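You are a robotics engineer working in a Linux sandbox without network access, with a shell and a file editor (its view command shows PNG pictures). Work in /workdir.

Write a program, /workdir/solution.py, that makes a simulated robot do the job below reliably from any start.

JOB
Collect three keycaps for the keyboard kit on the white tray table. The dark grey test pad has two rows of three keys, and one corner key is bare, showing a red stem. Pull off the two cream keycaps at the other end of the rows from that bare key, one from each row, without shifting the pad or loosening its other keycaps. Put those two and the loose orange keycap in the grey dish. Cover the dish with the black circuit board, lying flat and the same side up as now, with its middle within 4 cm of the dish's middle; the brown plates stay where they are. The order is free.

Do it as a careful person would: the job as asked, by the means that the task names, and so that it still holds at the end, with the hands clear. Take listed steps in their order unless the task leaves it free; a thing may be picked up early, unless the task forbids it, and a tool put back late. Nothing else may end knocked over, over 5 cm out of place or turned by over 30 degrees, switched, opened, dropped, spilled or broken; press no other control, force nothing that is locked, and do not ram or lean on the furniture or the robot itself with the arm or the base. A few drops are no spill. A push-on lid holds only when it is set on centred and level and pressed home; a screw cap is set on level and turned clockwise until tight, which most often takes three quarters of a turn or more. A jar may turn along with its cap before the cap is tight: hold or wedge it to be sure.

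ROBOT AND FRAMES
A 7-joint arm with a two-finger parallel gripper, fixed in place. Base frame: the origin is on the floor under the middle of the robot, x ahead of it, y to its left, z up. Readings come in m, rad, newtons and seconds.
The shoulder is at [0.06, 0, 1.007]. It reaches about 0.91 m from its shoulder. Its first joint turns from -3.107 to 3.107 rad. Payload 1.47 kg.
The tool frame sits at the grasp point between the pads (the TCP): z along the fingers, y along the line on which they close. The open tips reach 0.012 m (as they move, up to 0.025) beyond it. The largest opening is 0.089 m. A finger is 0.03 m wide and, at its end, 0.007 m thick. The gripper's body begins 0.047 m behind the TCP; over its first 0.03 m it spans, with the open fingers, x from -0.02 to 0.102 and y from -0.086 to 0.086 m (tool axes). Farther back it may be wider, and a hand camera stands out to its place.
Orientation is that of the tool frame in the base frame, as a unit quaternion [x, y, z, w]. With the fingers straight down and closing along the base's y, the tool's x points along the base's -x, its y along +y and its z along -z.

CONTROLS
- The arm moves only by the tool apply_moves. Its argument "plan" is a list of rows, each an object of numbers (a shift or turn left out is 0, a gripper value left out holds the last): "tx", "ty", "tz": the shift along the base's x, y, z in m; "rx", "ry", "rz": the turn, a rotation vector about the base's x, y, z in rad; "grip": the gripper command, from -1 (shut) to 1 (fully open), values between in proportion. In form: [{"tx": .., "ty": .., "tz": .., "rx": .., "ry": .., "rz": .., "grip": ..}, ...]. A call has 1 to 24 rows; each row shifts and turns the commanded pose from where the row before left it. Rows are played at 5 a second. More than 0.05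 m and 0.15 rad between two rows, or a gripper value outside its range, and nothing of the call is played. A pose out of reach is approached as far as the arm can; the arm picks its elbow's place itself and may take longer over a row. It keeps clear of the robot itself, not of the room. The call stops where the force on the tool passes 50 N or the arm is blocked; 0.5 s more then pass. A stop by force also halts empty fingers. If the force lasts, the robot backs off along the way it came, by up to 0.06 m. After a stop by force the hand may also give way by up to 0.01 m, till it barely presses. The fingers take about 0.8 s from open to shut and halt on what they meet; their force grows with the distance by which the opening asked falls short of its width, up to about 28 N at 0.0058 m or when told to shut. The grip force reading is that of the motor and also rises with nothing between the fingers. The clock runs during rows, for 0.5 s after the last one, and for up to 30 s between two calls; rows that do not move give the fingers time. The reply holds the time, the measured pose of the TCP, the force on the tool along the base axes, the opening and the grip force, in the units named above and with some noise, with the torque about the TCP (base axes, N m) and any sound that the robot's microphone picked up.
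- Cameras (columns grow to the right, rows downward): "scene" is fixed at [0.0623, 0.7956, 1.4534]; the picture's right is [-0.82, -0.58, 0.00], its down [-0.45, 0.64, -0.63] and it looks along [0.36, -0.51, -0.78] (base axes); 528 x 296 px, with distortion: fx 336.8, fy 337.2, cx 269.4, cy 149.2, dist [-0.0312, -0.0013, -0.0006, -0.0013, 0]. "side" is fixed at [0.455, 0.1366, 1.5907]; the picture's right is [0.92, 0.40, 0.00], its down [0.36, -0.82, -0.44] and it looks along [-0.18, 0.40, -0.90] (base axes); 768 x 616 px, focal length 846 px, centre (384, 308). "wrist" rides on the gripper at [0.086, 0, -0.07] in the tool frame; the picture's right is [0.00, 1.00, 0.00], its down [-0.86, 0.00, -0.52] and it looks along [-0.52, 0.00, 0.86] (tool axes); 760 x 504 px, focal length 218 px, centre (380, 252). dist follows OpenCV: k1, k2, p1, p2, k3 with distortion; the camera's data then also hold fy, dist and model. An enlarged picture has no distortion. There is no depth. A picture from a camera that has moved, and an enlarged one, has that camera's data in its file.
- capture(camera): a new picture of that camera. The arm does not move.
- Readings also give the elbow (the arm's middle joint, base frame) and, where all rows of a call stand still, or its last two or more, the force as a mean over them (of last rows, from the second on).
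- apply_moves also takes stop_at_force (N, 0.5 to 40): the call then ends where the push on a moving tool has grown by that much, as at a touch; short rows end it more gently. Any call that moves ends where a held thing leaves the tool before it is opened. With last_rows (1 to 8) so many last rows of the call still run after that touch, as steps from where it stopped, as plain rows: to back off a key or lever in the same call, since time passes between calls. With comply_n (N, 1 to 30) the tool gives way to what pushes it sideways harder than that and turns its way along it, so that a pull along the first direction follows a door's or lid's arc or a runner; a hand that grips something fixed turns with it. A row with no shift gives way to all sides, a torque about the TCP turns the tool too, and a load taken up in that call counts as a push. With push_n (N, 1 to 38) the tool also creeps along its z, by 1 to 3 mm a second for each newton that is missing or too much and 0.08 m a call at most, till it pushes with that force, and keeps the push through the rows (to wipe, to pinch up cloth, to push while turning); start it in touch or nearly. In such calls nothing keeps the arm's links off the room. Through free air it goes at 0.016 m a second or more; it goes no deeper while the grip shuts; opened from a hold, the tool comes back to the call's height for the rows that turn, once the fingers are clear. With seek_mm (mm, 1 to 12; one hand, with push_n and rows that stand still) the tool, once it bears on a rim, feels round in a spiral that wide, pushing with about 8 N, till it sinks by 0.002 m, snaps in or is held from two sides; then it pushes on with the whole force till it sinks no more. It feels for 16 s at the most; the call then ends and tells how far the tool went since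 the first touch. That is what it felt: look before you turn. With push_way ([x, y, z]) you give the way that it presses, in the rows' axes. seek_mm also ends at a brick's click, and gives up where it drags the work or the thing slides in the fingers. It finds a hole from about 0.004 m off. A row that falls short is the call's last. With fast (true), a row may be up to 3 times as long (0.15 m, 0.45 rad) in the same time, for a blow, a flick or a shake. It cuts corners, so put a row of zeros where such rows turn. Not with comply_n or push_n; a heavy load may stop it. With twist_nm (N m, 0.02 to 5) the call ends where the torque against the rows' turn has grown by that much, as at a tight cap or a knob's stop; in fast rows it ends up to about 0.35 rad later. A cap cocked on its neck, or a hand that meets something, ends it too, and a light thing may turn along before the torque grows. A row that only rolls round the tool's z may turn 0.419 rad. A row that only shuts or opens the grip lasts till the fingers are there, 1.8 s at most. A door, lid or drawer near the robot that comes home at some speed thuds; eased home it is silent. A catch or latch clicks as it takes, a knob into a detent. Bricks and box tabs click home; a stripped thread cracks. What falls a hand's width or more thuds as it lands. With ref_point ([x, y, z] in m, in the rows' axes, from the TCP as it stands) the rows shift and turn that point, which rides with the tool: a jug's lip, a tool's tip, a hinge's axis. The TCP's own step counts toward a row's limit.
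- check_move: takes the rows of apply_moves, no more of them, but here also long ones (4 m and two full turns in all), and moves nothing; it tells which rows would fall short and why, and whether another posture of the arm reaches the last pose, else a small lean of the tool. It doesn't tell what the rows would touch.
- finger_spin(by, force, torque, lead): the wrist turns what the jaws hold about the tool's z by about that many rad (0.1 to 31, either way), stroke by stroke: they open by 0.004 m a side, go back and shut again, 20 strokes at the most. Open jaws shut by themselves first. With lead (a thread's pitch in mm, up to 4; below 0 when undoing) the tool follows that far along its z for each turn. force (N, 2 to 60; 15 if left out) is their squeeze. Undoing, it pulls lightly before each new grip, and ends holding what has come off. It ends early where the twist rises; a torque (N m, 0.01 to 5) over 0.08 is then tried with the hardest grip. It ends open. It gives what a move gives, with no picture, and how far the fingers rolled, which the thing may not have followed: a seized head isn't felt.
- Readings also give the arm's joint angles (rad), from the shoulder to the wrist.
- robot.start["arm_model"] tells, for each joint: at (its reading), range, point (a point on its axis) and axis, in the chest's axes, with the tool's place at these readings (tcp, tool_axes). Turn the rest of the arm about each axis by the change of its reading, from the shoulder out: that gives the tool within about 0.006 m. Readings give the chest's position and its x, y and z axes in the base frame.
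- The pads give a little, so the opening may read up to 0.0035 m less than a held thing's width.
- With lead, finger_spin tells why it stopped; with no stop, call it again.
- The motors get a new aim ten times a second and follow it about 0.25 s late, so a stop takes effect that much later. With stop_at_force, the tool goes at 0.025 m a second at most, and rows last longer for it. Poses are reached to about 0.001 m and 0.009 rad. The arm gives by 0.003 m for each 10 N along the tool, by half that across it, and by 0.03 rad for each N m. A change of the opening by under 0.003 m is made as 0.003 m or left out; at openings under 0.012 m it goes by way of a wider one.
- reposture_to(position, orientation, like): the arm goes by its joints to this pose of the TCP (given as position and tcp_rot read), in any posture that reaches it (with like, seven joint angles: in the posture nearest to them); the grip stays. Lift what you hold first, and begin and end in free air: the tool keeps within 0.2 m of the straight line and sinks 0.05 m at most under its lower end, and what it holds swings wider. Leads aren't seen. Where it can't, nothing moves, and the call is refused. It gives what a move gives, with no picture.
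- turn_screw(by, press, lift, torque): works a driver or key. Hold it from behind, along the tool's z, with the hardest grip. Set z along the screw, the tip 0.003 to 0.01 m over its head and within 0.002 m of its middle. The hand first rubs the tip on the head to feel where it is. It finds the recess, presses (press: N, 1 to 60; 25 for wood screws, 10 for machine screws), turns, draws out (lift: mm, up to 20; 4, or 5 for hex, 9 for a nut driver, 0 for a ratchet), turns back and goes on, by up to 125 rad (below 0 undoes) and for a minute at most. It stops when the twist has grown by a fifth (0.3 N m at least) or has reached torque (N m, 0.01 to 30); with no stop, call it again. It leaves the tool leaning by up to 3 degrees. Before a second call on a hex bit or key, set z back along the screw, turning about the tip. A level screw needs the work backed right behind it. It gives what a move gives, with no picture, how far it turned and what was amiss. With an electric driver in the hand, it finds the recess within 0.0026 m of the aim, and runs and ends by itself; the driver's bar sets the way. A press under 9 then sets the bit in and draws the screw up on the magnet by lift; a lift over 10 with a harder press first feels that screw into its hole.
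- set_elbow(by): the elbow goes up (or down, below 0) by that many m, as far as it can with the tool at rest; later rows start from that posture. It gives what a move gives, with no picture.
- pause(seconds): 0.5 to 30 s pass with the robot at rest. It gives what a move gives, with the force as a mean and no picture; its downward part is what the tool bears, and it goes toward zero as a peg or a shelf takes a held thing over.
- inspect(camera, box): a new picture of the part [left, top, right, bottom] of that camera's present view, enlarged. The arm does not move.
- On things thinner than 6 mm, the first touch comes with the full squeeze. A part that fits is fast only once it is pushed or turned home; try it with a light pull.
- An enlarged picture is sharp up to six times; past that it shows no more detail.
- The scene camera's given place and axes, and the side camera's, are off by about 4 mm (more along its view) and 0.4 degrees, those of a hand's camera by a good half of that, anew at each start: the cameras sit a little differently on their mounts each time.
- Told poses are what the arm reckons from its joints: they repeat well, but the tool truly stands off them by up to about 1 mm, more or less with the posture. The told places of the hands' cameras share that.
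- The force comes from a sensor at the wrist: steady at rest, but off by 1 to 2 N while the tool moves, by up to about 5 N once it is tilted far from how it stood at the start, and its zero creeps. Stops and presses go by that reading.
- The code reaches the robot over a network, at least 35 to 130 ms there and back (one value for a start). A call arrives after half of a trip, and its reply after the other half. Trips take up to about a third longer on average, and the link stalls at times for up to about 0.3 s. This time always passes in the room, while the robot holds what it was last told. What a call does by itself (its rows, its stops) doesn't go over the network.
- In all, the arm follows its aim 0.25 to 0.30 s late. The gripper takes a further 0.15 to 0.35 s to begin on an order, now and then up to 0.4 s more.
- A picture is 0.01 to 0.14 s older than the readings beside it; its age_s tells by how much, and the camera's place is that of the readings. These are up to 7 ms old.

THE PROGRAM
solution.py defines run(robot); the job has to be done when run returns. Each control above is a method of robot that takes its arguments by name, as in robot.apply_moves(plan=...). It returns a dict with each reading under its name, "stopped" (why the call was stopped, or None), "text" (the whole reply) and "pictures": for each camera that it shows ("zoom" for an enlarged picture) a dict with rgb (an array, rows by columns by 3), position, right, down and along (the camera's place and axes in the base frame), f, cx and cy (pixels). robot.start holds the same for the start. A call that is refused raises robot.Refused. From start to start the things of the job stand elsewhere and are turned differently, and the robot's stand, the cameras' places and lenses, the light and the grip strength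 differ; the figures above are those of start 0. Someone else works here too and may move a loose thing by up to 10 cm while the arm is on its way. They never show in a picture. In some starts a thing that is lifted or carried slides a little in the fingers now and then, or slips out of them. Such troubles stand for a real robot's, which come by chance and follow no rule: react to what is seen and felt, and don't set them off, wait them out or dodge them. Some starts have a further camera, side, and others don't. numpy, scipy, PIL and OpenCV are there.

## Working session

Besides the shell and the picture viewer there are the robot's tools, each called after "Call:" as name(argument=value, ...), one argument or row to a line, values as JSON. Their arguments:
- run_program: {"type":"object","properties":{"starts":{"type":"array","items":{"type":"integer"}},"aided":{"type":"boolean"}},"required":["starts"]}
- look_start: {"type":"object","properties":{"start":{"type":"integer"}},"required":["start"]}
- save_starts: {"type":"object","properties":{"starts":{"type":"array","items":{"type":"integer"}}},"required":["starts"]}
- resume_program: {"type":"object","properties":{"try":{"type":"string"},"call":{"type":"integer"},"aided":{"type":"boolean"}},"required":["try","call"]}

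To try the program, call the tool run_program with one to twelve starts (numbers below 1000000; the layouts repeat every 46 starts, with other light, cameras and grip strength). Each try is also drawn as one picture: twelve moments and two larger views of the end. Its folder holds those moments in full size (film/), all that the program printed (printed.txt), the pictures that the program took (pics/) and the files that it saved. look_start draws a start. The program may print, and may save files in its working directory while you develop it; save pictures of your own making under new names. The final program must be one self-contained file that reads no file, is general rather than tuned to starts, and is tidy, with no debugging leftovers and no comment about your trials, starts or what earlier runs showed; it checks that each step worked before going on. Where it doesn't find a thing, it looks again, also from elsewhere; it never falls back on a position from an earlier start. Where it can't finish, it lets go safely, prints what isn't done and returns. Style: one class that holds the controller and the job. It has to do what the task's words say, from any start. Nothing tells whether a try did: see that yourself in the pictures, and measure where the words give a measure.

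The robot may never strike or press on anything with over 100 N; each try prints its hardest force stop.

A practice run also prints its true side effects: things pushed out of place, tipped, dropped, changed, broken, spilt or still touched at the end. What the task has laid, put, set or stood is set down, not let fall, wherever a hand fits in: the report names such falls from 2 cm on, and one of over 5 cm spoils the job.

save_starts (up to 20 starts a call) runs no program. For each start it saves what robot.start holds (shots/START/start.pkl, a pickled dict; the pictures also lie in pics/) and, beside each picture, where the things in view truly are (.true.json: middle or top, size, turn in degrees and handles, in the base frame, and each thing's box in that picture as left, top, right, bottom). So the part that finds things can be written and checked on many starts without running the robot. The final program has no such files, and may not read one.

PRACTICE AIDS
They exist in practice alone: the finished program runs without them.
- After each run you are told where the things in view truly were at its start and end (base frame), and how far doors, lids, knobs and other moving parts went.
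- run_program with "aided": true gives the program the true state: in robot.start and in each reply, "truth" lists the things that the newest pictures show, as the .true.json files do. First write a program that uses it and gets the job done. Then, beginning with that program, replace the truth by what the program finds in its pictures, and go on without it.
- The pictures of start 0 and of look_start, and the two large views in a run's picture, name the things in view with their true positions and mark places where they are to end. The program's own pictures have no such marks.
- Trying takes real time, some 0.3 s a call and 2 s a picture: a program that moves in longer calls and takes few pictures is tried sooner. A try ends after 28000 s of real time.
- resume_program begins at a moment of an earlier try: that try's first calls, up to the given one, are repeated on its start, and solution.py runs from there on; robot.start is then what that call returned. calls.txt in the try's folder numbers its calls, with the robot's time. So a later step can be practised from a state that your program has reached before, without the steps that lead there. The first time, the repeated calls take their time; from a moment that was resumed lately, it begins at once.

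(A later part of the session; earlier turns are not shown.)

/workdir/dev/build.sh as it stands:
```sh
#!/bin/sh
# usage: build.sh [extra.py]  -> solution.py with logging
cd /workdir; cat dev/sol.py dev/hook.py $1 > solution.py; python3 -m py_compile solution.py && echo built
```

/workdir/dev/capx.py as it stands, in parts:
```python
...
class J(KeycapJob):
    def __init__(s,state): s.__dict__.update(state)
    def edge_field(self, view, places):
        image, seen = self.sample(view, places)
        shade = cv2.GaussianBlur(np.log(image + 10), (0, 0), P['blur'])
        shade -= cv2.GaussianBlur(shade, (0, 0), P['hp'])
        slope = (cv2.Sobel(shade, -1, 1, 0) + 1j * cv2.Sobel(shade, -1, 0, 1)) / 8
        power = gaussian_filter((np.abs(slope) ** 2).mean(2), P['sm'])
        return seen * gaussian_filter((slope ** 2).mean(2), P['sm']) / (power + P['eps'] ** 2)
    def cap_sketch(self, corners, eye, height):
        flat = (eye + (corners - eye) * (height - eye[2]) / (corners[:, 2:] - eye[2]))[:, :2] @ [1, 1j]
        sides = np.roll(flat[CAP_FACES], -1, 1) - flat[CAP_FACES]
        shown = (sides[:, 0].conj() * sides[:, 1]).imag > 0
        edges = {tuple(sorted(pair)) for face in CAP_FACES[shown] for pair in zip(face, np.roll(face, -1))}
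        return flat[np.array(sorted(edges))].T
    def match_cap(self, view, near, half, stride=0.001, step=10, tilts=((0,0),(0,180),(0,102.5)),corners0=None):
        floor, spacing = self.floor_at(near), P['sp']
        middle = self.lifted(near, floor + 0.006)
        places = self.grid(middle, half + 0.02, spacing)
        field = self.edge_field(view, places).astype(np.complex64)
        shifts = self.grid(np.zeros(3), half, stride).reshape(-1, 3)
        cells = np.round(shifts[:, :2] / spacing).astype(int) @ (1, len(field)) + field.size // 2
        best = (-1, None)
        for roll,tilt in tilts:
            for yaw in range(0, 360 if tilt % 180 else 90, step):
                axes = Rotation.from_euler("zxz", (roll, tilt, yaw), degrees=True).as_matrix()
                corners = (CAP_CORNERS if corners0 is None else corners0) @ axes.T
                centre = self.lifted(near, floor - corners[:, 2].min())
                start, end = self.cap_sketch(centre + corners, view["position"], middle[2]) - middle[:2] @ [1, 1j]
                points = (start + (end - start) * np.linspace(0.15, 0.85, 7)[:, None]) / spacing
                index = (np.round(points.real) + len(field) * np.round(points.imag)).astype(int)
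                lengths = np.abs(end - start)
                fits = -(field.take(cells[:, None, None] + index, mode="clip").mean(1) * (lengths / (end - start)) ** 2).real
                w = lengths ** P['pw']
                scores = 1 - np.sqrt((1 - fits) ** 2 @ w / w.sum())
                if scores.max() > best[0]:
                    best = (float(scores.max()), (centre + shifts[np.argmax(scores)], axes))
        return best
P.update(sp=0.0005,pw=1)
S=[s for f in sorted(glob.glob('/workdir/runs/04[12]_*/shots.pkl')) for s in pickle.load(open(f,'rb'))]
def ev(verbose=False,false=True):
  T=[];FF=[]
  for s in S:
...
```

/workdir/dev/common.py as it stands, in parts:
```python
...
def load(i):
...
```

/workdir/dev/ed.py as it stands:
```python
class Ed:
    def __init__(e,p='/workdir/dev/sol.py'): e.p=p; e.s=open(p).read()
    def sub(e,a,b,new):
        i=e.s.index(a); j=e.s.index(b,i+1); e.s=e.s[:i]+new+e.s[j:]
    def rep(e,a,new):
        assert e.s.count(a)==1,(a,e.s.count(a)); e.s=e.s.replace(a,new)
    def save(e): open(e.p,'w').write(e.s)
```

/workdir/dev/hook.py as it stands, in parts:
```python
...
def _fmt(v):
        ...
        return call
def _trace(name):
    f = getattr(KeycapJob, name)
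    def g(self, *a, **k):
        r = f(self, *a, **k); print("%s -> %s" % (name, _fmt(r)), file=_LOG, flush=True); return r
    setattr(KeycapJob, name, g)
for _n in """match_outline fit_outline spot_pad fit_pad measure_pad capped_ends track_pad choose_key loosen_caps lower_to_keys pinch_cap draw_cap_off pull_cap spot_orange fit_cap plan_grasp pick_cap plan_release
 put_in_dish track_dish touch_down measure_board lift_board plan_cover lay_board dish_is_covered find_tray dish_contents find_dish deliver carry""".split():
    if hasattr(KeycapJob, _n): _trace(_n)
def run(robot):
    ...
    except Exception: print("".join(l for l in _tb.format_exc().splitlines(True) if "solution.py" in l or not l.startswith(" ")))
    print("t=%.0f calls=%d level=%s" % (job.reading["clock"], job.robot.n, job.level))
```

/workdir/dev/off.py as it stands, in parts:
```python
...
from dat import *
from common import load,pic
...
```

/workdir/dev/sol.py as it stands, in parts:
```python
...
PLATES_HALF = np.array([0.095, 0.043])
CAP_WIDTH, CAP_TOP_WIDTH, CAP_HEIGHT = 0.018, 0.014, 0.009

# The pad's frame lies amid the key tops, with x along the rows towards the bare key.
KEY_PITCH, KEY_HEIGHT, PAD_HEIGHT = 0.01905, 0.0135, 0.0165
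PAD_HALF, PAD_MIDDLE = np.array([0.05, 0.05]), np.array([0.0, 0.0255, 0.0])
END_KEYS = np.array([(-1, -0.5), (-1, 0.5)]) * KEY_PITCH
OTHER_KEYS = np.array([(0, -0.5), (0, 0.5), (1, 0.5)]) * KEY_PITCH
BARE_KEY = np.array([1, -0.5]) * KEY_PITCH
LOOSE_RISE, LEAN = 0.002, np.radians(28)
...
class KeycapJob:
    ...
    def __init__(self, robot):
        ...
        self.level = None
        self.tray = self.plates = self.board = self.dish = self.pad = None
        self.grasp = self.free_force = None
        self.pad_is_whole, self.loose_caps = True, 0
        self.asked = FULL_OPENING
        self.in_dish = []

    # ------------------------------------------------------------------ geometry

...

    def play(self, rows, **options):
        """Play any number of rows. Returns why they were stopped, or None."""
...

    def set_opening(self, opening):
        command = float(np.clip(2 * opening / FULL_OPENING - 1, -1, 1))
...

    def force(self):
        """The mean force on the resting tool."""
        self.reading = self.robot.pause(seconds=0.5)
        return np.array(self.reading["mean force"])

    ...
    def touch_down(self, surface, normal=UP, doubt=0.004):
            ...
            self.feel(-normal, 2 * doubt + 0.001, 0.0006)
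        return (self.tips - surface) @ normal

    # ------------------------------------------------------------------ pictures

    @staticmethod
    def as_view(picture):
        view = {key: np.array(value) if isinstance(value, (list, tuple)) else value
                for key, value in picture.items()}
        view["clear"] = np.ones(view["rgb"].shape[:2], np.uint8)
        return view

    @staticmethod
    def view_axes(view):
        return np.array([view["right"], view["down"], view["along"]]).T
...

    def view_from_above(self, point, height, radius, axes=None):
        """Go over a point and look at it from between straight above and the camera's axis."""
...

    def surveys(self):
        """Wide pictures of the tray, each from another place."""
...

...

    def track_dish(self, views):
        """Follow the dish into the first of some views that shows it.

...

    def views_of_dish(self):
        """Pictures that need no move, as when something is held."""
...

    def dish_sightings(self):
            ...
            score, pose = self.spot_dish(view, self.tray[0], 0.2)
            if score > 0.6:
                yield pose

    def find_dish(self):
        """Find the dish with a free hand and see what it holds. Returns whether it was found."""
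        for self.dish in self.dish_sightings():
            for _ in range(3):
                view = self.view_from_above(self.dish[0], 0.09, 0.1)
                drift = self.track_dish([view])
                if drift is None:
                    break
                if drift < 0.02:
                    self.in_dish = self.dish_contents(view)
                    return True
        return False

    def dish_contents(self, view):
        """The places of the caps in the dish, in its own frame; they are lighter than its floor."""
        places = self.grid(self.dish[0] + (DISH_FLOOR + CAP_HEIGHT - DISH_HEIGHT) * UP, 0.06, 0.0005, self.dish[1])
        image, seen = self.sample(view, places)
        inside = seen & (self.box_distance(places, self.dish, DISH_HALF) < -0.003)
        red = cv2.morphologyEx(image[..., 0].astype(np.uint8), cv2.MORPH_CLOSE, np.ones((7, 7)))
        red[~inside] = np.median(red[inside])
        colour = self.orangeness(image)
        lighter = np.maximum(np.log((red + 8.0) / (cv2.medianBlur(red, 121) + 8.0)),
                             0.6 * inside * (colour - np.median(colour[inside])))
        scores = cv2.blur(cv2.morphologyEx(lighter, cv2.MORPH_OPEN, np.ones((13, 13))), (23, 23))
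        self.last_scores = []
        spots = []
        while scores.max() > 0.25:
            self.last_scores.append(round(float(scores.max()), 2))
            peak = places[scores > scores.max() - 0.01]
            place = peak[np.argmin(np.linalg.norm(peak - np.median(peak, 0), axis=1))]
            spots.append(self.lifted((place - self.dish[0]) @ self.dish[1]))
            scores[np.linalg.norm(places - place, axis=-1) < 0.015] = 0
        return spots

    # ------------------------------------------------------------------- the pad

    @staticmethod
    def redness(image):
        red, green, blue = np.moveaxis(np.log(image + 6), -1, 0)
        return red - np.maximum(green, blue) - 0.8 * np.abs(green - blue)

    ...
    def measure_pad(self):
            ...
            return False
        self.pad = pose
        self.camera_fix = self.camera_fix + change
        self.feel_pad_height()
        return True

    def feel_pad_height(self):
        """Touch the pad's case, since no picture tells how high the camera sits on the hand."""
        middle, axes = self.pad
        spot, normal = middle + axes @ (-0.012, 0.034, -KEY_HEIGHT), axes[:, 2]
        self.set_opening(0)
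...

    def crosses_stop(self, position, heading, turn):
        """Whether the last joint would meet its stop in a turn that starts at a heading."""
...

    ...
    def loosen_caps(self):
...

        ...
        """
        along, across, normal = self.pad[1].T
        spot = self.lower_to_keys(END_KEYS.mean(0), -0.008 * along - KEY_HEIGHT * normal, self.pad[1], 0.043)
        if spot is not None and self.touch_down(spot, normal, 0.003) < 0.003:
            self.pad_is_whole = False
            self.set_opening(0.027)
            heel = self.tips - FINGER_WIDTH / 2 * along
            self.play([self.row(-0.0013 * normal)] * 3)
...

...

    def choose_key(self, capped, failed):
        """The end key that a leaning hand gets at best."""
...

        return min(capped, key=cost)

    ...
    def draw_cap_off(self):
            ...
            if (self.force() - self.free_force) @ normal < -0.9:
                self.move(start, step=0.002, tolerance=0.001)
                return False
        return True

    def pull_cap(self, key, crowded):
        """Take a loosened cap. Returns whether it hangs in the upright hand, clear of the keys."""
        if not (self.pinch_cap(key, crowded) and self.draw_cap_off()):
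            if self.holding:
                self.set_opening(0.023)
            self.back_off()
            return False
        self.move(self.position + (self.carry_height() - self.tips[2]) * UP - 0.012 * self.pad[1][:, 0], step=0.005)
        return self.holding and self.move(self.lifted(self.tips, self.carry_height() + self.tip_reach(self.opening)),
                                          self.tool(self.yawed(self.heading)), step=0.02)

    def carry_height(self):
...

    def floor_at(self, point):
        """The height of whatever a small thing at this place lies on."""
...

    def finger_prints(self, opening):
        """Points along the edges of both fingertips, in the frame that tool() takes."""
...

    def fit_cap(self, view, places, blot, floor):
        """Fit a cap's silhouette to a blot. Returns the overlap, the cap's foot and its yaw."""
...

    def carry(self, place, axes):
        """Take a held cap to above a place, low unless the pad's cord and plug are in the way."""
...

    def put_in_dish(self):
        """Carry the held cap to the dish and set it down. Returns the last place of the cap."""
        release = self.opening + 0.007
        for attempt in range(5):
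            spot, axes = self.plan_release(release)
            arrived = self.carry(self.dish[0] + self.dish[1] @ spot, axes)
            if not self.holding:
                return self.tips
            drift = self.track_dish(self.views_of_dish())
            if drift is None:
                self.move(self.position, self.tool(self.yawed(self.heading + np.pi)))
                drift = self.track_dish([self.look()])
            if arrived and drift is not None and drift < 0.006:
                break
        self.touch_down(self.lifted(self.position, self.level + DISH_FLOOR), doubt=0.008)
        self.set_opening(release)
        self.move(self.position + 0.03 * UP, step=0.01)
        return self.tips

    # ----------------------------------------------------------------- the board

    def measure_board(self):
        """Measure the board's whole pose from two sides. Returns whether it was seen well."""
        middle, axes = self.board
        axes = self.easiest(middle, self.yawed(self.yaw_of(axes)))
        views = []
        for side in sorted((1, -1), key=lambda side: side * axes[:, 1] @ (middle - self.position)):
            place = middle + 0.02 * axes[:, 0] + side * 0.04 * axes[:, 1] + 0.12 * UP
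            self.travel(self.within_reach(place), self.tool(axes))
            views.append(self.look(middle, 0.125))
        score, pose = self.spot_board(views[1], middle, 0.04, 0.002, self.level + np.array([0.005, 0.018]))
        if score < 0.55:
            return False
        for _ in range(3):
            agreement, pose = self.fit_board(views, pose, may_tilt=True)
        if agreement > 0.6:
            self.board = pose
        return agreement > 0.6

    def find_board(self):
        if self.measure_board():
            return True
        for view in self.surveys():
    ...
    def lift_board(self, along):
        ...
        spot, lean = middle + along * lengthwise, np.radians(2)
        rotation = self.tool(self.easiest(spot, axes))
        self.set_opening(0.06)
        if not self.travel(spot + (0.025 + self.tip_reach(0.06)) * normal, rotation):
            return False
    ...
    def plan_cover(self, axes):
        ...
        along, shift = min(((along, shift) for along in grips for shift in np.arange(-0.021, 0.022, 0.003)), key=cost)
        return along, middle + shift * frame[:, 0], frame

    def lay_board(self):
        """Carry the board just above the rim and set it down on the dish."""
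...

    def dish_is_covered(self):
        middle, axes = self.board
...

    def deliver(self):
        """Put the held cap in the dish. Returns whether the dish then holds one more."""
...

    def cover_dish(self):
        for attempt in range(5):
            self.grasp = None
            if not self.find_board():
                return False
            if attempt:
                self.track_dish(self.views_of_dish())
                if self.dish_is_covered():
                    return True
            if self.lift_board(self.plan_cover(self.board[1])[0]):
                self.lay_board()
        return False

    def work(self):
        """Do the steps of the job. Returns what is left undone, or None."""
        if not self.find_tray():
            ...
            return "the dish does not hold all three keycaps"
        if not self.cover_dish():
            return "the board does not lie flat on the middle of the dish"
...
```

```bash
cd /workdir/dev && cat > e1.py <<'E'
from ed import Ed
e=Ed()
e.rep('''CAP_WIDTH, CAP_TOP_WIDTH, CAP_HEIGHT = 0.018, 0.014, 0.009
''','''CAP_WIDTH, CAP_TOP_WIDTH, CAP_HEIGHT = 0.018, 0.014, 0.009
CAP_CORNERS = np.array([(x * width, y * width, z) for width, z in (
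    (CAP_WIDTH, -CAP_HEIGHT), (CAP_TOP_WIDTH, CAP_HEIGHT)) for x, y in ((1, 1), (-1, 1), (-1, -1), (1, -1))]) / 2
CAP_FACES = np.array([(3, 2, 1, 0), (4, 5, 6, 7), (0, 1, 5, 4), (1, 2, 6, 5), (2, 3, 7, 6), (3, 0, 4, 7)])
CAP_TURNS = Rotation.from_euler("zxz", [(0, tilt, yaw) for tilt in (0, 180) for yaw in range(0, 90, 5)] + [
    (roll, tilt, yaw) for roll in (0, 22, 45, 68) for tilt in (25, 50, 75, 102, 125, 150)
    for yaw in range(0, 360, 12)], degrees=True).as_matrix()
''')
e.rep('''        self.in_dish = []

''','''        self.in_dish, self.losses = [], []

''')
e.rep("self.tray = self.plates = self.board = self.dish = self.pad = None","self.tray = self.plates = self.board = self.dish = self.dish_home = self.pad = None")
e.sub('''    def play(self, rows, **options):''','''    def set_opening''','''    def take(self, reading):
        """Keep a reply, and count the caps that are heard to spring off or back on."""
        self.reading = reading
        for sound in re.findall("pop|snap", str(reading.get("heard"))):
            self.loose_caps += 1 if sound == "pop" else -1

    def play(self, rows, **options):
        """Play any number of rows. Returns why they were stopped, or None."""
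        for first in range(0, len(rows), 24):
            self.take(self.robot.apply_moves(plan=rows[first:first + 24], **options))
            if self.reading["stopped"]:
                break
        return self.reading["stopped"]

''')
e.rep("self.reading = self.robot.pause(seconds=0.5)","self.take(self.robot.pause(seconds=0.5))")
e.sub('''    def view_from_above''','''    def surveys''','''    def view_from_above(self, point, height, radius, axes=None, ahead=0.035):
        """Go over a point and look at it; with the fingers further ahead the view is steeper."""
        axes = self.easiest(point, self.yawed(self.heading) if axes is None else axes)
        self.travel(self.within_reach(point + ahead * axes[:, 0] + height * UP), self.tool(axes))
        return self.look(point, radius)

''')
e.rep('''        return (self.tips - surface) @ normal

''','''        return (self.tips - surface) @ normal

    def feel_height(self, spot, axes):
        """Touch a surface with shut fingers. Returns how much higher it lies than thought."""
        normal, error = axes[:, 2], 0.0
        self.set_opening(0)
        if self.travel(spot + (0.025 + self.tip_reach(0)) * normal, self.tool(self.easiest(spot, axes))):
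            error = self.touch_down(spot, normal, 0.006) + 0.0002
            self.move(self.position + 0.03 * normal)
        self.set_opening(0.06)
        return error if abs(error) < 0.006 else 0.0

''')
e.sub('''        self.pad = pose
        self.camera_fix = self''','''    def crosses_stop''','''        self.camera_fix = self.camera_fix + change
        # No picture tells how high the camera sits on the hand, but a touch of the case does.
        error = self.feel_height(pose[0] + pose[1] @ (-0.012, 0.034, -KEY_HEIGHT), pose[1])
        self.pad = pose[0] + error * UP, pose[1]
        self.camera_fix[:3] -= error * self.mount[1][2]
        return True

''')
# dish tracking
e.sub('''    def track_dish(self, views):''','''    def views_of_dish''','''    def dish_rim(self, pose):
        return pose[0] + self.lifted(self.along_outline(self.rounded_box(DISH_HALF, 0.01), 0.005)[0]) @ pose[1].T

    def dish_fits(self, pose):
        """Whether the dish could stand at a pose."""
        return self.clearance(self.dish_rim(pose), self.level, dish=False).min() > -0.008

    def track_dish(self, views, reach=0.13):
        """Follow the dish into the first of some views that shows it.

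        Returns how far it lies from where it was last seen, or None if none does.
        """
        middle, axes = self.dish
        for view in views:
            score, pose = self.spot_dish(view, middle, 0.009, 0.45, self.yaw_of(axes) + np.radians(np.arange(-6, 7, 2)))
            if score < 0.85 and reach:
                other_score, other = self.spot_dish(view, middle, reach, 0.6)
                if other_score > max(score + 0.05, 0.7) and self.dish_fits(other):
                    score, pose = other_score, other
            if score > 0.62:
                turn = self.wrap(self.yaw_of(pose[1]) - self.yaw_of(axes), np.pi)
                self.dish = pose[0], axes @ self.yawed(turn)
                return np.linalg.norm(pose[0] - middle) + 0.05 * abs(turn)
        return None

''')
e.rep("            if score > 0.6:\n                yield pose\n","            if score > 0.6 and self.dish_fits(pose):\n                yield pose\n")
e.sub('''    def find_dish(self):''','''    # ------------------------------------------------------------------- the pad''','''    def find_dish(self):
        """Find the dish with a free hand and see what it holds. Returns whether it was found."""
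        self.set_opening(0.06)
        for self.dish in self.dish_sightings():
            for _ in range(3):
                view = self.view_from_above(self.dish[0], 0.09, 0.085, ahead=0.055)
                drift = self.track_dish([view])
                if drift is None:
                    break
                if drift < 0.015:
                    middle, axes = self.dish
                    self.dish_home = middle if self.dish_home is None else self.dish_home
                    self.in_dish = [((centre - middle) @ axes, axes.T @ turn)
                                    for _, centre, turn in self.spot_caps(view, middle, 0.06, self.lies_in_dish)]
                    return True
        return False

    def lies_in_dish(self, place):
        return self.box_distance(place, self.dish, DISH_HALF) < -0.008

    def caps_in_dish(self):
        middle, axes = self.dish
        return [(middle + axes @ centre, axes @ turn) for centre, turn in self.in_dish]

    def plan_nudge(self, points, margin):
        """The shortest push that takes the dish clear of some points: its length and its axes (y)."""
        middle, frame = self.dish
        room = min(self.clearance(self.dish_rim(self.dish), self.level, dish=False).min(), 0.002) - 0.001
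        for distance in np.arange(0.006, 0.036, 0.002):
            for axes in (frame @ self.yawed(quarter * np.pi / 2) for quarter in range(4)):
                pose = middle + distance * axes[:, 1], frame
                if (self.box_distance(points, pose, DISH_HALF).min() > margin + 0.002
                        and self.clearance(self.dish_rim(pose), self.level, dish=False).min() > room
                        and np.linalg.norm(pose[0] - self.dish_home) < max(
                            0.035, np.linalg.norm(middle - self.dish_home) + 0.02)):
                    return distance, axes
        return None

    def make_room(self, points, margin):
        """Ease the dish aside from within if it stands where the fingers have to go.

        Returns whether it did so.
        """
        plan = self.box_distance(points, self.dish, DISH_HALF).min() < margin and self.plan_nudge(points, margin)
        if not plan:
            return False
        distance, axes = plan
        wall = np.abs(axes[:, 1] @ self.dish[1][:, :2]) @ DISH_HALF
        caps = [cap[0] for cap in self.caps_in_dish()]
        start = max((self.dish[0] + (wall - 0.016) * axes[:, 1] + offset * axes[:, 0] - 0.006 * UP
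                     for offset in (0, -0.006, 0.006, -0.012, 0.012)), key=lambda place: min(
            self.clearance(place + self.finger_prints(0) @ axes.T, self.level + DISH_FLOOR, caps).min(), 0.001))
        start = start + self.tip_reach(0) * UP
        self.set_opening(0)
        if (self.travel(start + 0.015 * UP, self.tool(self.easiest(start, axes)))
                and not self.feel(-UP, self.position[2] - start[2], 0.0015, 2.0)):
            self.feel(axes[:, 1], distance + 0.016 - FINGER_THICKNESS - 0.002, 0.003)
            self.move(self.position - 0.004 * axes[:, 1], tolerance=0.002)
        self.move(self.position + 0.03 * UP, step=0.01)
        self.find_dish()
        return True

''')
e.rep('''            self.pad_is_whole = False
            self.set_opening(0.027)
''','''            self.pad_is_whole = False
            self.set_opening(0.027)
''')
e.rep('''        along, across, normal = self.pad[1].T
        spot = self.lower_to_keys(END_KEYS.mean(0), -0.008 * along - KEY_HEIGHT * normal, self.pad[1], 0.043)
''','''        along, across, normal = self.pad[1].T
        offset = -0.008 * along - KEY_HEIGHT * normal
        if self.make_room(self.pad_point(END_KEYS.mean(0)) + offset + self.finger_prints(0.043) @ self.pad[1].T, 0.003):
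            return
        spot = self.lower_to_keys(END_KEYS.mean(0), offset, self.pad[1], 0.043)
''')
e.rep('''        if not (self.pinch_cap(key, crowded) and self.draw_cap_off()):
            if self.holding:
                self.set_opening(0.023)
            self.back_off()
            return False
''','''        if not (self.pinch_cap(key, crowded) and self.draw_cap_off()):
            if self.holding:
                self.set_opening(0.023)
            self.back_off()
            return False
''')
e.rep('''                self.move(start, step=0.002, tolerance=0.001)
                return False
''','''                self.move(start, step=0.002, tolerance=0.001)
                self.loose_caps = min(self.loose_caps, 1)
                return False
''')
e.rep('''        return self.holding and self.move(self.lifted(self.tips, self.carry_height() + self.tip_reach(self.opening)),
                                          self.tool(self.yawed(self.heading)), step=0.02)
''','''        if self.holding:
            self.move(self.lifted(self.tips, self.carry_height() + self.tip_reach(self.opening)),
                      self.tool(self.yawed(self.heading)), step=0.02)
        return self.holding
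''')
e.sub('''    def floor_at(self, point):''','''    def finger_prints''','''    def pad_height(self, point, depth):
        """The height over a place of the plane that lies so far under the key tops."""
        middle, axes = self.pad
        return middle[2] - ((point - middle)[:2] @ axes[:2, 2] + depth) / axes[2, 2]

    def floor_at(self, point):
        """The height of whatever a small thing at this place lies on."""
        if self.dish and self.box_distance(point, self.dish, DISH_HALF) < 0:
            return self.level + DISH_FLOOR
        if self.pad and self.box_distance(point, self.pad, KEY_PITCH * np.array([1.5, 1])) < 0:
            return self.pad_height(point, CAP_HEIGHT)
        if self.pad and self.box_distance(point, self.pad_case(), PAD_HALF) < 0:
            return self.pad_height(point, KEY_HEIGHT)
        if self.box_distance(point, self.plates, PLATES_HALF) < -0.004:
            return self.level + BOARD_HEIGHT
        return self.level

    def clearance(self, points, floor, caps=(), dish=True):
        """The distance of points from everything that stands higher than a floor."""
        things = [(-self.box_distance(points, self.tray, TRAY_HALF - TRAY_RIM_WIDTH), TRAY_RIM_HEIGHT),
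                  (self.box_distance(points, self.plates, PLATES_HALF), BOARD_HEIGHT),
                  (np.full(points.shape[:-1], 1.0), np.inf)]
        if dish and self.dish:
            wall = np.maximum(self.box_distance(points, self.dish, DISH_HALF + 0.001),
                              -self.box_distance(points, self.dish, DISH_HALF - DISH_WALL))
            things.append((wall, DISH_HEIGHT))
        if self.pad:
            case = self.pad_height(points.reshape(-1, 3).mean(0), KEY_HEIGHT) - self.level
            things.append((self.box_distance(points, self.pad_case(), PAD_HALF), np.clip(case, 0.012, 0.03)))
            things += [(self.box_distance(points, (self.pad_point(key), self.pad[1]), CAP_WIDTH / 2), np.inf)
                       for key in [*OTHER_KEYS, *self.capped]]
        things += [(np.linalg.norm(points[..., :2] - cap[:2], axis=-1) - 0.012, np.inf) for cap in caps]
        return np.min([distance for distance, height in things if self.level + height > floor + 0.002], 0)

''')
e.rep("self.pad_is_whole, self.loose_caps = True, 0","self.capped, self.pad_is_whole, self.loose_caps = list(END_KEYS), True, 0")
e.sub('''    def fit_cap(self, view''','''    def carry(self''','''    def edge_field(self, view, places):
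        """How sharp an edge a view shows at each place, with twice the angle of its normal."""
        image, seen = self.sample(view, places)
        shade = cv2.GaussianBlur(np.log(image + 10), (0, 0), 0.6)
        shade -= cv2.GaussianBlur(shade, (0, 0), 4)
        slope = (cv2.Sobel(shade, -1, 1, 0) + 1j * cv2.Sobel(shade, -1, 0, 1)) / 8
        power = gaussian_filter((np.abs(slope) ** 2).mean(2), 1.0)
        return (seen * gaussian_filter((slope ** 2).mean(2), 1.0) / (power + 0.008 ** 2)).astype(np.complex64)

    @staticmethod
    def cap_sketch(corners, eye, height):
        """The starts and ends of a cap's visible edges on a level plane, as complex numbers."""
        flat = (eye + (corners - eye) * (height - eye[2]) / (corners[:, 2:] - eye[2]))[:, :2] @ [1, 1j]
        sides = np.diff(flat[CAP_FACES])
        faces = CAP_FACES[(sides[:, 0].conj() * sides[:, 1]).imag > 0].tolist()
        edges = {tuple(sorted((face[k - 1], face[k]))) for face in faces for k in range(4)}
        return flat[np.array(sorted(edges))].T

    def match_caps(self, view, near, half, stride):
        """For each place of a small square, the cap that best fits the edges: score, centre, axes."""
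        floor, spacing = self.floor_at(near), 0.0005
        middle = self.lifted(near, floor + 0.006)
        field = self.edge_field(view, self.grid(middle, half + 0.022, spacing))
        shifts = self.grid(np.zeros(3), half, stride).reshape(-1, 3)
        cells = np.round(shifts[:, :2] / spacing).astype(int) @ (1, len(field)) + field.size // 2
        corners = CAP_CORNERS @ CAP_TURNS.transpose(0, 2, 1)
        centres = self.lifted(near) + (floor - corners[..., 2:].min(1)) * UP
        scores = []
        for body in centres[:, None] + corners:
            start, end = self.cap_sketch(body, view["position"], middle[2]) - middle[:2] @ [1, 1j]
            points = np.round((start + (end - start) * np.linspace(0.15, 0.85, 7)[:, None]) / spacing)
            index = (points.real + len(field) * points.imag).astype(int)
            along = field.take(cells[:, None, None] + index, mode="clip").mean(1)
            fits = -(along * np.exp(-2j * np.angle(end - start))).real
            scores.append(1 - np.sqrt(np.average((1 - fits) ** 2, 1, np.abs(end - start))))
        # A cap that lies flat is likelier than one that leans or stands on its side.
        scores = np.array(scores) - 0.03 * (np.abs(CAP_TURNS[:, 2, 2:]) < 0.99)
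        return [(score, centres[turn] + shift, CAP_TURNS[turn])
                for score, turn, shift in zip(scores.max(0), scores.argmax(0), shifts)]

    def spot_caps(self, view, middle, half, wanted, least=0.6):
        """The caps that a view shows in a square at wanted places, best first."""
        matches = []
        for tile in self.grid(middle, half - 0.015, 0.03).reshape(-1, 3):
            if wanted(self.grid(tile, 0.015, 0.005)).any():
                matches += self.match_caps(view, tile, 0.015, 0.0015)
        caps = []
        for match in sorted(matches, key=lambda match: -match[0]):
            if match[0] > least and all(np.linalg.norm((match[1] - cap[1])[:2]) > 0.014 for cap in caps):
                caps.append(match)
        return [cap for cap in caps if wanted(cap[1])]

    def lies_astray(self, places):
        """Which places are on the tray but neither in the dish nor on a capped key."""
        keys = [self.pad_point(key)[:2] for key in [*OTHER_KEYS, *self.capped]]
        ends = [self.pad_point(key)[:2] for key in [BARE_KEY, *END_KEYS]]
        return ((self.box_distance(places, self.tray, TRAY_HALF) < -0.01)
                & (self.box_distance(places, self.dish, DISH_HALF) > 0.003)
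                & (np.linalg.norm(places[..., None, :2] - keys, axis=-1).min(-1) > 0.009)
                & (np.linalg.norm(places[..., None, :2] - ends, axis=-1).min(-1) > 0.0035))

    def measure_cap(self, view, near, half):
        """The centre and axes of the cap near a place in a close view, or None."""
        for reach, stride in ((half, 0.0015), (0.0015, 0.0005)):
            score, near, axes = max(self.match_caps(view, near, reach, stride), key=lambda match: match[0])
        return (near, axes) if score > 0.62 else None

    def plan_grasp(self, cap, failed):
        """The grasp nearest to square and centred that leaves room for the fingers."""
        centre, turn = cap
        best = (np.inf,)
        for yaw in np.radians(np.arange(0, 360, 5)):
            axes = self.yawed(yaw)
            opening = np.ptp(CAP_CORNERS @ turn.T @ axes[:, 1]) + 0.008
            effort = 0.3 * self.wrist_turn(centre, yaw)[1] + 12 * np.arccos(min(np.abs(axes[:, 1] @ turn).max(), 1))
            for offset in np.arange(-0.01, 0.0101, 0.002):
                place = centre + offset * axes[:, 0]
                prints = place + self.finger_prints(opening) @ axes.T
                room = self.clearance(prints, centre[2] - 0.003, dish=False).min()
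                beside_dish = self.box_distance(prints, self.dish, DISH_HALF).min()
                cost = (effort + 400 * abs(offset) + 5000 * max(0.003 - room, 0)
                        + 100 * max(0.01 - min(room, beside_dish), 0) + 8 * (beside_dish < 0.003)
                        + 5000 * max(self.overreach(place + 0.02 * UP), 0))
                cost += sum(20 for spot, heading in failed if np.linalg.norm((spot - place)[:2]) < 0.005
                            and abs(self.wrap(heading - yaw, np.pi)) < 0.3)
                if cost < best[0]:
                    best = (cost, place, axes, opening)
        return best[1:]

    def pick_cap(self, near, failed):
        """Pick up the loose cap near a place. Returns whether it hangs in the fingers."""
        self.set_opening(0.06)
        view = self.view_from_above(near, 0.07, 0.05, ahead=0.06)
        cap = self.measure_cap(view, near, 0.012)
        if cap is None or not self.lies_astray(cap[0]):
            failed.append((near, np.nan))
            return False
        self.fit_tray(view)
        place, axes, opening = self.plan_grasp(cap, failed)
        if self.make_room(place + self.finger_prints(opening) @ axes.T, 0.003):
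            return False
        arrived = self.travel(self.lifted(place, self.carry_height() + 0.03), self.tool(axes))
        again = self.measure_cap(self.look(cap[0], 0.045), cap[0], 0.006)
        failed.append((place, self.yaw_of(axes)))
        if not arrived or again is None:
            return False
        place = place + axes[:, 1] * ((again[0] - cap[0]) @ axes[:, 1])
        self.set_opening(opening)
        if not self.move(place + (0.018 + self.tip_reach(opening)) * UP, self.tool(axes), 0.01, 0.0007, guarded=True):
            return False
        if self.touch_down(place - CAP_HEIGHT / 2 * UP) > 0.0065:
            return False
        self.play([self.row(0.0005 * UP)])
        self.set_opening(max(opening - 0.018, 0.003))
        if not self.holding:
            self.set_opening(opening)
            return False
        self.move(self.lifted(self.position, self.carry_height() + self.tip_reach(self.opening)), step=0.008)
        return self.holding

    def plan_release(self, opening):
        """A free place in the dish and the tool's axes for letting go there."""
        middle, frame = self.dish
        caps = [cap[0] for cap in self.caps_in_dish()]
        footprint = np.vstack([self.finger_prints(opening), self.finger_prints(0)])
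        best = (np.inf,)
        for quarter in range(4):
            axes = frame @ self.yawed(quarter * np.pi / 2)
            effort = self.wrist_turn(middle, self.yaw_of(axes))[1]
            for spot in self.grid(np.zeros(3), 0.036, 0.003).reshape(-1, 3):
                place = middle + frame @ spot
                room = self.clearance(place + footprint @ axes.T, self.level + DISH_FLOOR, caps).min()
                cost = (effort + 2000 * max(0.009 - room, 0) + 5000 * max(self.overreach(place + 0.03 * UP), 0)
                        - (0 if caps else 60 * np.linalg.norm(spot)))
                if cost < best[0] and self.box_distance(place, self.dish, DISH_HALF) < -0.015:
                    best = (cost, place, axes)
        return best[1:]

''')
e.sub('''    def put_in_dish(self):''','''    # ----------------------------------------------------------------- the board''','''    def put_in_dish(self):
        """Carry the held cap to the dish and set it down. Returns whether it was still held there."""
        release = self.opening + 0.007
        for _ in range(5):
            arrived = self.carry(*self.plan_release(release))
            if not self.holding:
                return False
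            drift = self.track_dish(self.views_of_dish())
            if drift is None:
                self.move(self.position, self.tool(self.yawed(self.heading + np.pi)))
                drift = self.track_dish([self.look()])
            if arrived and drift is not None and drift < 0.006:
                break
        self.touch_down(self.lifted(self.position, self.level + DISH_FLOOR), doubt=0.008)
        if not self.holding:
            return False
        self.set_opening(release)
        self.move(self.position + 0.03 * UP, step=0.01)
        return True

    def tip_cap_over(self, cap, attempt):
        """Push over a cap that stands on its side in the dish, where it would prop up the board."""
        centre, turn = cap
        others = [other[0] for other in self.caps_in_dish() if np.linalg.norm(other[0] - centre) > 0.001]
        floor, lean = self.level + DISH_FLOOR, np.arctan2(turn[1, 2], turn[0, 2]) - np.pi / 2

        def cost(angle):
            room = self.clearance(centre + 0.012 * self.yawed(lean + angle)[:, 1], floor, others)
            return 500 * max(0.008 - room, 0) + 3 * abs(np.sin(angle)) - (-1) ** attempt * np.cos(angle)

        axes = self.yawed(lean + min(np.radians(np.arange(0, 360, 30)), key=cost))
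        sweep = np.vstack([centre + distance * axes[:, 1] + self.finger_prints(0) @ axes.T for distance in (-0.017, -0.002)])
        height = 0.0115 if self.clearance(sweep, floor).min() > 0.001 else DISH_HEIGHT - DISH_FLOOR + 0.001
        start = self.lifted(centre - 0.017 * axes[:, 1], floor + height + self.tip_reach(0))
        self.set_opening(0)
        if (self.travel(start + 0.012 * UP, self.tool(self.easiest(start, axes)))
                and self.move(start, step=0.002, tolerance=0.0007, guarded=True)):
            self.feel(axes[:, 1], 0.015, 0.002)
        self.move(self.position + 0.03 * UP, step=0.01)

''')
e.sub('''    def deliver(self):''','''    def cover_dish''','''    def deliver(self, held):
        """Put a held cap in the dish and look at the dish; note where a cap may have got away."""
        if not (held and self.put_in_dish()):
            self.losses.append(self.tips)
        return self.find_dish()

    def collect_cream_caps(self):
        """Take the end caps off the pad. Returns whether both stems are bare."""
        keys_tried, failed, squeezes = [], [], 0
        for _ in range(14):
            view = self.find_pad()
            if view is None:
                return False
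            self.capped = self.capped_ends(view)
            if not self.capped:
                return True
            strays = self.losses and self.spot_caps(view, self.pad_point(END_KEYS.mean(0)), 0.03, self.lies_astray)
            if strays and len(failed) < 3:
                self.deliver(self.pick_cap(strays[0][1], failed))
            elif self.loose_caps < 2 and squeezes < 3:
                self.loosen_caps()
                squeezes += 1
            else:
                keys_tried.append(self.choose_key(keys_tried))
                self.deliver(self.pull_cap(keys_tried[-1], len(self.capped) == 2))
                squeezes = 0
        return False

    def stray_sightings(self):
        """Places outside the dish that may hold a cap: the orange one, then any that got away."""
        for view in self.surveys():
            place = self.spot_orange(view)
            if place is not None:
                if self.lies_astray(place):
                    yield place
                break
        middle, axes = self.tray
        places = [middle + axes @ (x, y, 0) for x in (-0.09, 0.09) for y in (-0.15, 0, 0.15)]
        places.sort(key=lambda place: np.linalg.norm(place - self.dish[0]))
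        for near in self.losses[:-3:-1] + places:
            for turn in (0, np.pi):
                view = self.view_from_above(self.lifted(near, self.level), 0.15, 0.12, self.yawed(self.heading + turn))
                yield from (cap[1] for cap in self.spot_caps(view, near, 0.105, self.lies_astray))

    def collect_loose_caps(self):
        """Put every loose cap in the dish. Returns whether it then holds three."""
        failed = []
        for _ in range(10):
            if len(self.in_dish) >= 3:
                return True
            near = next((place for place in self.stray_sightings() if sum(
                np.linalg.norm((spot - place)[:2]) < 0.015 for spot, _ in failed) < 4), None)
            if near is None or not self.deliver(self.pick_cap(near, failed)):
                return False
        return len(self.in_dish) >= 3

    def settle_caps(self):
        for attempt in range(4):
            standing = [cap for cap in self.caps_in_dish() if abs(cap[1][2, 2]) < 0.8]
            if not standing:
                break
            self.tip_cap_over(standing[0], attempt // 2)
            self.find_dish()

''')
e.rep('''    def choose_key(self, capped, failed):''','''    def choose_key(self, failed):''')
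e.rep("return min(capped, key=cost)","return min(self.capped, key=cost)")
e.sub('''        if self.measure_board():
            self.plates, self.level''','''        if not self.cover_dish():''','''        if not self.find_board():
            return "the circuit board was not found"
        self.plates = self.board
        self.level = self.board[0][2] + self.feel_height(*self.board) - BOARD_HEIGHT
        if not self.find_dish():
            return "the dish was not found"
        if not self.collect_cream_caps():
            return "the two cream keycaps are not both off the pad"
        if not self.collect_loose_caps():
            return "the dish does not hold all three keycaps"
        self.settle_caps()
''')
# board lay
e.rep("        return along, middle + shift * frame[:, 0], frame\n","        return along, middle + shift * frame[:, 0] - 0.005 * frame[:, 1], frame\n")
e.sub('''    def lay_board(self):''','''    def dish_is_covered''','''    def carry_board(self, place, frame):
        """Move the held board, level and just above the rim. Returns whether it is still held."""
        rotation = Rotation.from_matrix(frame @ self.grasp[1].T)
        height = self.level + DISH_HEIGHT + 0.008 + self.tip_reach(self.opening)
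        self.move(self.lifted(self.position, height), step=0.005)
        if self.holds_board():
            self.move(self.lifted(place - rotation.apply(self.grasp[0]), height), rotation, step=0.02)
        self.board = self.held_board()
        return self.holds_board()

    def lay_board(self):
        """Set the held board down on the dish; if the dish is not under it, back on the plates."""
        home = self.board
        for attempt in range(3):
            self.board = self.held_board()
            self.track_dish(self.views_of_dish())
            if not self.carry_board(*self.plan_cover(self.board[1])[1:]):
                return
            drift = self.track_dish(self.views_of_dish(), 0)
            if attempt or drift is not None:
                self.feel(-UP, self.held_board()[0][2] - self.level - DISH_HEIGHT + 0.004, 0.0012)
                if not self.holds_board():
                    return
                if self.met_something(self.reading["stopped"]):
                    break
            if not self.carry_board(home[0], self.yawed(self.yaw_of(home[1]))):
                return
        else:
            self.feel(-UP, self.held_board()[0][2] - self.level, 0.0015)
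        self.board = self.held_board()
        self.set_opening(BOARD_WIDTH + 0.006)

''')
e.rep('''                self.lay_board()
        return False
''','''                self.lay_board()
            self.move(self.position + 0.025 * UP, step=0.005)
        return False
''')
e.rep('''        rotation = self.tool(self.easiest(spot, axes))
        self.set_opening(0.06)
''','''        if self.make_room(spot + 0.003 * across + self.finger_prints(FULL_OPENING) @ axes.T, 0.004):
            return False
        rotation = self.tool(self.easiest(spot, axes))
        self.set_opening(0.06)
''')
e.save()
s=open('hook.py').read()
i=s.index('for _n in """'); j=s.index('""".split()')
s=s[:i]+'''for _n in """spot_pad fit_pad measure_pad capped_ends track_pad choose_key loosen_caps lower_to_keys pinch_cap draw_cap_off pull_cap spot_orange spot_caps measure_cap plan_grasp pick_cap plan_release
 put_in_dish track_dish touch_down measure_board lift_board plan_cover lay_board carry_board dish_is_covered find_tray find_dish plan_nudge tip_cap_over carry drag_board plan_pinch measure_plates'''+s[j:]
s=s.replace('''        r = f(self, *a, **k); print("%s -> %s" % (name, _fmt(r)), file=_LOG, flush=True); return r''','''        r = f(self, *a, **k); print("%s -> %s" % (name, _fmt(r)), file=_LOG, flush=True)
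        if name in _SHORT: _STORY.append(_SHORT[name] + ("" if r is None else "-" if r is False else "+"))
        return r''').replace("def _trace(name):",'''_STORY = []; _SHORT = dict(loosen_caps="loosen", pull_cap="pull", pick_cap="pick", put_in_dish="put", plan_nudge="nudge", tip_cap_over="tip", lift_board="lift", lay_board="lay", drag_board="drag", measure_pad="pad")
def _trace(name):''').replace('''    print("t=%.0f calls''','''    print(" ".join(_STORY)); print("t=%.0f calls''').replace("level=%s","level=%.4f").replace("job.robot.n, job.level)","job.robot.n, job.level or 0)")
open('hook.py','w').write(s)
E
python3 e1.py && cat > t1.py <<'E'
from off import *
import pickle,glob
S=[s for f in sorted(glob.glob('/workdir/runs/04[12]_*/shots.pkl')) for s in pickle.load(open(f,'rb'))]
for s in S:
    j=job(0); j.__dict__.update(s['state']); j.capped=list(END_KEYS); t=s['truth'][s['name']]; t0=time.time()
    if s['kind']=='top':
        c=j.measure_cap(s['view'],np.array(t[0])+[0.003,-0.003,0],0.012)
        print('   top',t[2],None if c is None else (np.round((c[0]-t[0])*1000,1),round(np.degrees(j.tilt_of(c[1])))), '%.1fs'%(time.time()-t0))
    else:
        f=lambda L:[(round(float(a),2),round(np.degrees(j.tilt_of(c))),int(1000*min(np.linalg.norm((b-v[0])[:2]) for k,v in s['truth'].items() if 'keycap' in k))) for a,b,c in L]
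        print(s['name'][-6:],'dish',f(j.spot_caps(s['view'],j.dish[0],0.06,j.lies_in_dish,0.5)),'stray',f(j.spot_caps(s['view'],s['near'],0.105,j.lies_astray,0.52)),'%.1fs'%(time.time()-t0),end='')
E
python3 t1.py
```

```text
ap one dish [(0.98, 180, 1), (0.53, 180, 19)] stray [(0.64, 180, 134), (0.62, 150, 149), (0.54, 180, 98), (0.53, 125, 101)] 12.2s   top 180 (array([ 0., -1.,  3.]), 180) 0.3s
p four dish [(0.95, 150, 2), (0.91, 150, 0)] stray [(0.62, 180, 99), (0.54, 150, 53)] 12.3s   top 180 (array([-0.5, -0.5,  3. ]), 180) 0.3s
keycap dish [(0.96, 180, 0)] stray [(0.91, 180, 2), (0.62, 150, 101)] 9.8s   top 0 (array([-0.5,  0.5,  3. ]), 180) 0.3s
p four dish [] stray [(0.75, 180, 0), (0.64, 180, 14)] 10.7s   top 43 (array([-1. ,  1.5, -5.1]), 180) 0.2s
ap one dish [] stray [(0.93, 180, 2), (0.67, 125, 1), (0.52, 150, 17)] 11.2s   top 116 (array([-1.,  0.,  0.]), 125) 0.2s
keycap dish [] stray [(0.88, 180, 1), (0.66, 50, 82), (0.63, 180, 44), (0.56, 125, 98)] 9.6s   top 0 (array([ 1. ,  0. , -0.1]), 180) 0.2s
ap one dish [] stray [(0.68, 102, 1), (0.67, 180, 17)] 11.3s   top 104 (array([-0.5,  1. ,  1.5]), 102) 0.3s
p four dish [(0.96, 150, 1)] stray [(0.66, 125, 3), (0.62, 150, 103), (0.59, 180, 121), (0.58, 150, 84)] 12.0s   top 180 (array([0.5, 0. , 2.1]), 180) 0.3s
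keycap dish [(0.93, 180, 1)] stray [(0.58, 180, 15)] 8.9s   top 0 (array([-1. , -0.5,  2.1]), 180) 0.2s
ap one dish [(0.61, 102, 1)] stray [(0.57, 150, 127), (0.54, 125, 145), (0.53, 150, 129), (0.53, 125, 101)] 12.3s   top 104 (array([-1. , -0.5,  0.3]), 102) 0.3s
p four dish [(0.62, 102, 0), (0.59, 102, 1)] stray [(0.56, 180, 127)] 12.3s   top 108 (array([-0.5, -0.5,  0.7]), 125) 0.3s
keycap dish [(0.86, 102, 1), (0.82, 102, 2)] stray [(0.88, 180, 1), (0.61, 150, 100)] 10.4s   top 0 (array([-0.5,  0.5,  0.9]), 180) 0.3s
keycap dish [] stray [(0.97, 180, 1), (0.85, 180, 2)] 10.5s   top 0 (array([0. , 0.5, 0.4]), 180) 0.3s
```

```bash
cd /workdir/dev && cat > t2.py <<'E'
from off import *
import pickle,glob
S=[s for f in sorted(glob.glob('/workdir/runs/04[12]_*/shots.pkl')) for s in pickle.load(open(f,'rb'))]
tiles=[]
for s in S:
    if s['kind']=='top': continue
    j=job(0); j.__dict__.update(s['state']); j.capped=list(END_KEYS); v=s['view']
    for a,b,c in j.spot_caps(v,s['near'],0.105,j.lies_astray,0.575)+j.spot_caps(v,j.dish[0],0.06,j.lies_in_dish,0.5):
        pl=j.grid(b,0.022,0.00035); im=np.ascontiguousarray(j.sample(v,pl)[0].astype(np.uint8)[...,::-1])
        st,en=j.cap_sketch(b+CAP_CORNERS@c.T,v['position'],b[2])
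        for p,q in zip(st,en):
            f=lambda z:(int((z.real-pl[0,0,0])/0.00035),int((z.imag-pl[0,0,1])/0.00035))
            for t in np.linspace(0,1,6): cv2.circle(im,f(p+(q-p)*t),0,(0,0,255),-1)
        cv2.putText(im,"%.2f"%a,(2,12),0,0.45,(0,255,0),1); tiles.append(im)
tiles+=[np.zeros_like(tiles[0])]*(-len(tiles)%10)
cv2.imwrite('/tmp/fp.png',np.vstack([np.hstack(tiles[i:i+10]) for i in range(0,len(tiles),10)]))
E
python3 t2.py
```

```text
(no output)
```

View /tmp/fp.png

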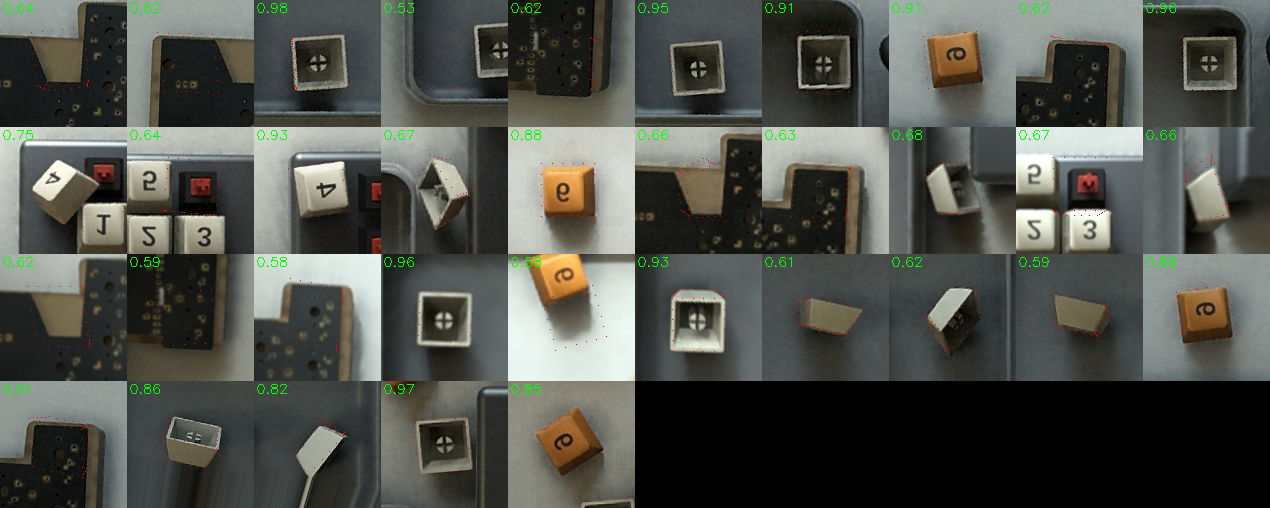

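```bash
cd /workdir/dev && cat > e2.py <<'E'
from ed import Ed
e=Ed()
e.rep('''        scores = np.array(scores) - 0.03 * (np.abs(CAP_TURNS[:, 2, 2:]) < 0.99)
''','''        scores = np.array(scores) - 0.03 * (np.abs(CAP_TURNS[:, 2, 2:]) < 0.99)
        # The board's tabs and the bare switches have edges much like a cap's.
        scores -= 0.08 * ((self.box_distance(near + shifts, self.plates, PLATES_HALF) < 0)
                          | (self.box_distance(near + shifts, self.pad, KEYS_HALF) < 0))
''')
e.rep("all(np.linalg.norm((match[1] - cap[1])[:2]) > 0.014 for cap in caps)","all(\n                    np.linalg.norm((match[1] - cap[1])[:2]) > (0.014 if match[0] > 0.65 else 0.021) for cap in caps)")
e.rep("self.spot_caps(view, middle, 0.06, self.lies_in_dish)","self.spot_caps(view, middle, 0.06, self.lies_in_dish, 0.56)")
e.s=e.s.replace("KEY_PITCH * np.array([1.5, 1])","KEYS_HALF")
e.rep("BARE_KEY = np.array([1, -0.5]) * KEY_PITCH\n","BARE_KEY, KEYS_HALF = np.array([1, -0.5]) * KEY_PITCH, np.array([1.5, 1]) * KEY_PITCH\n")
e.save()
E
python3 e2.py && sh build.sh
```

```text
built
```

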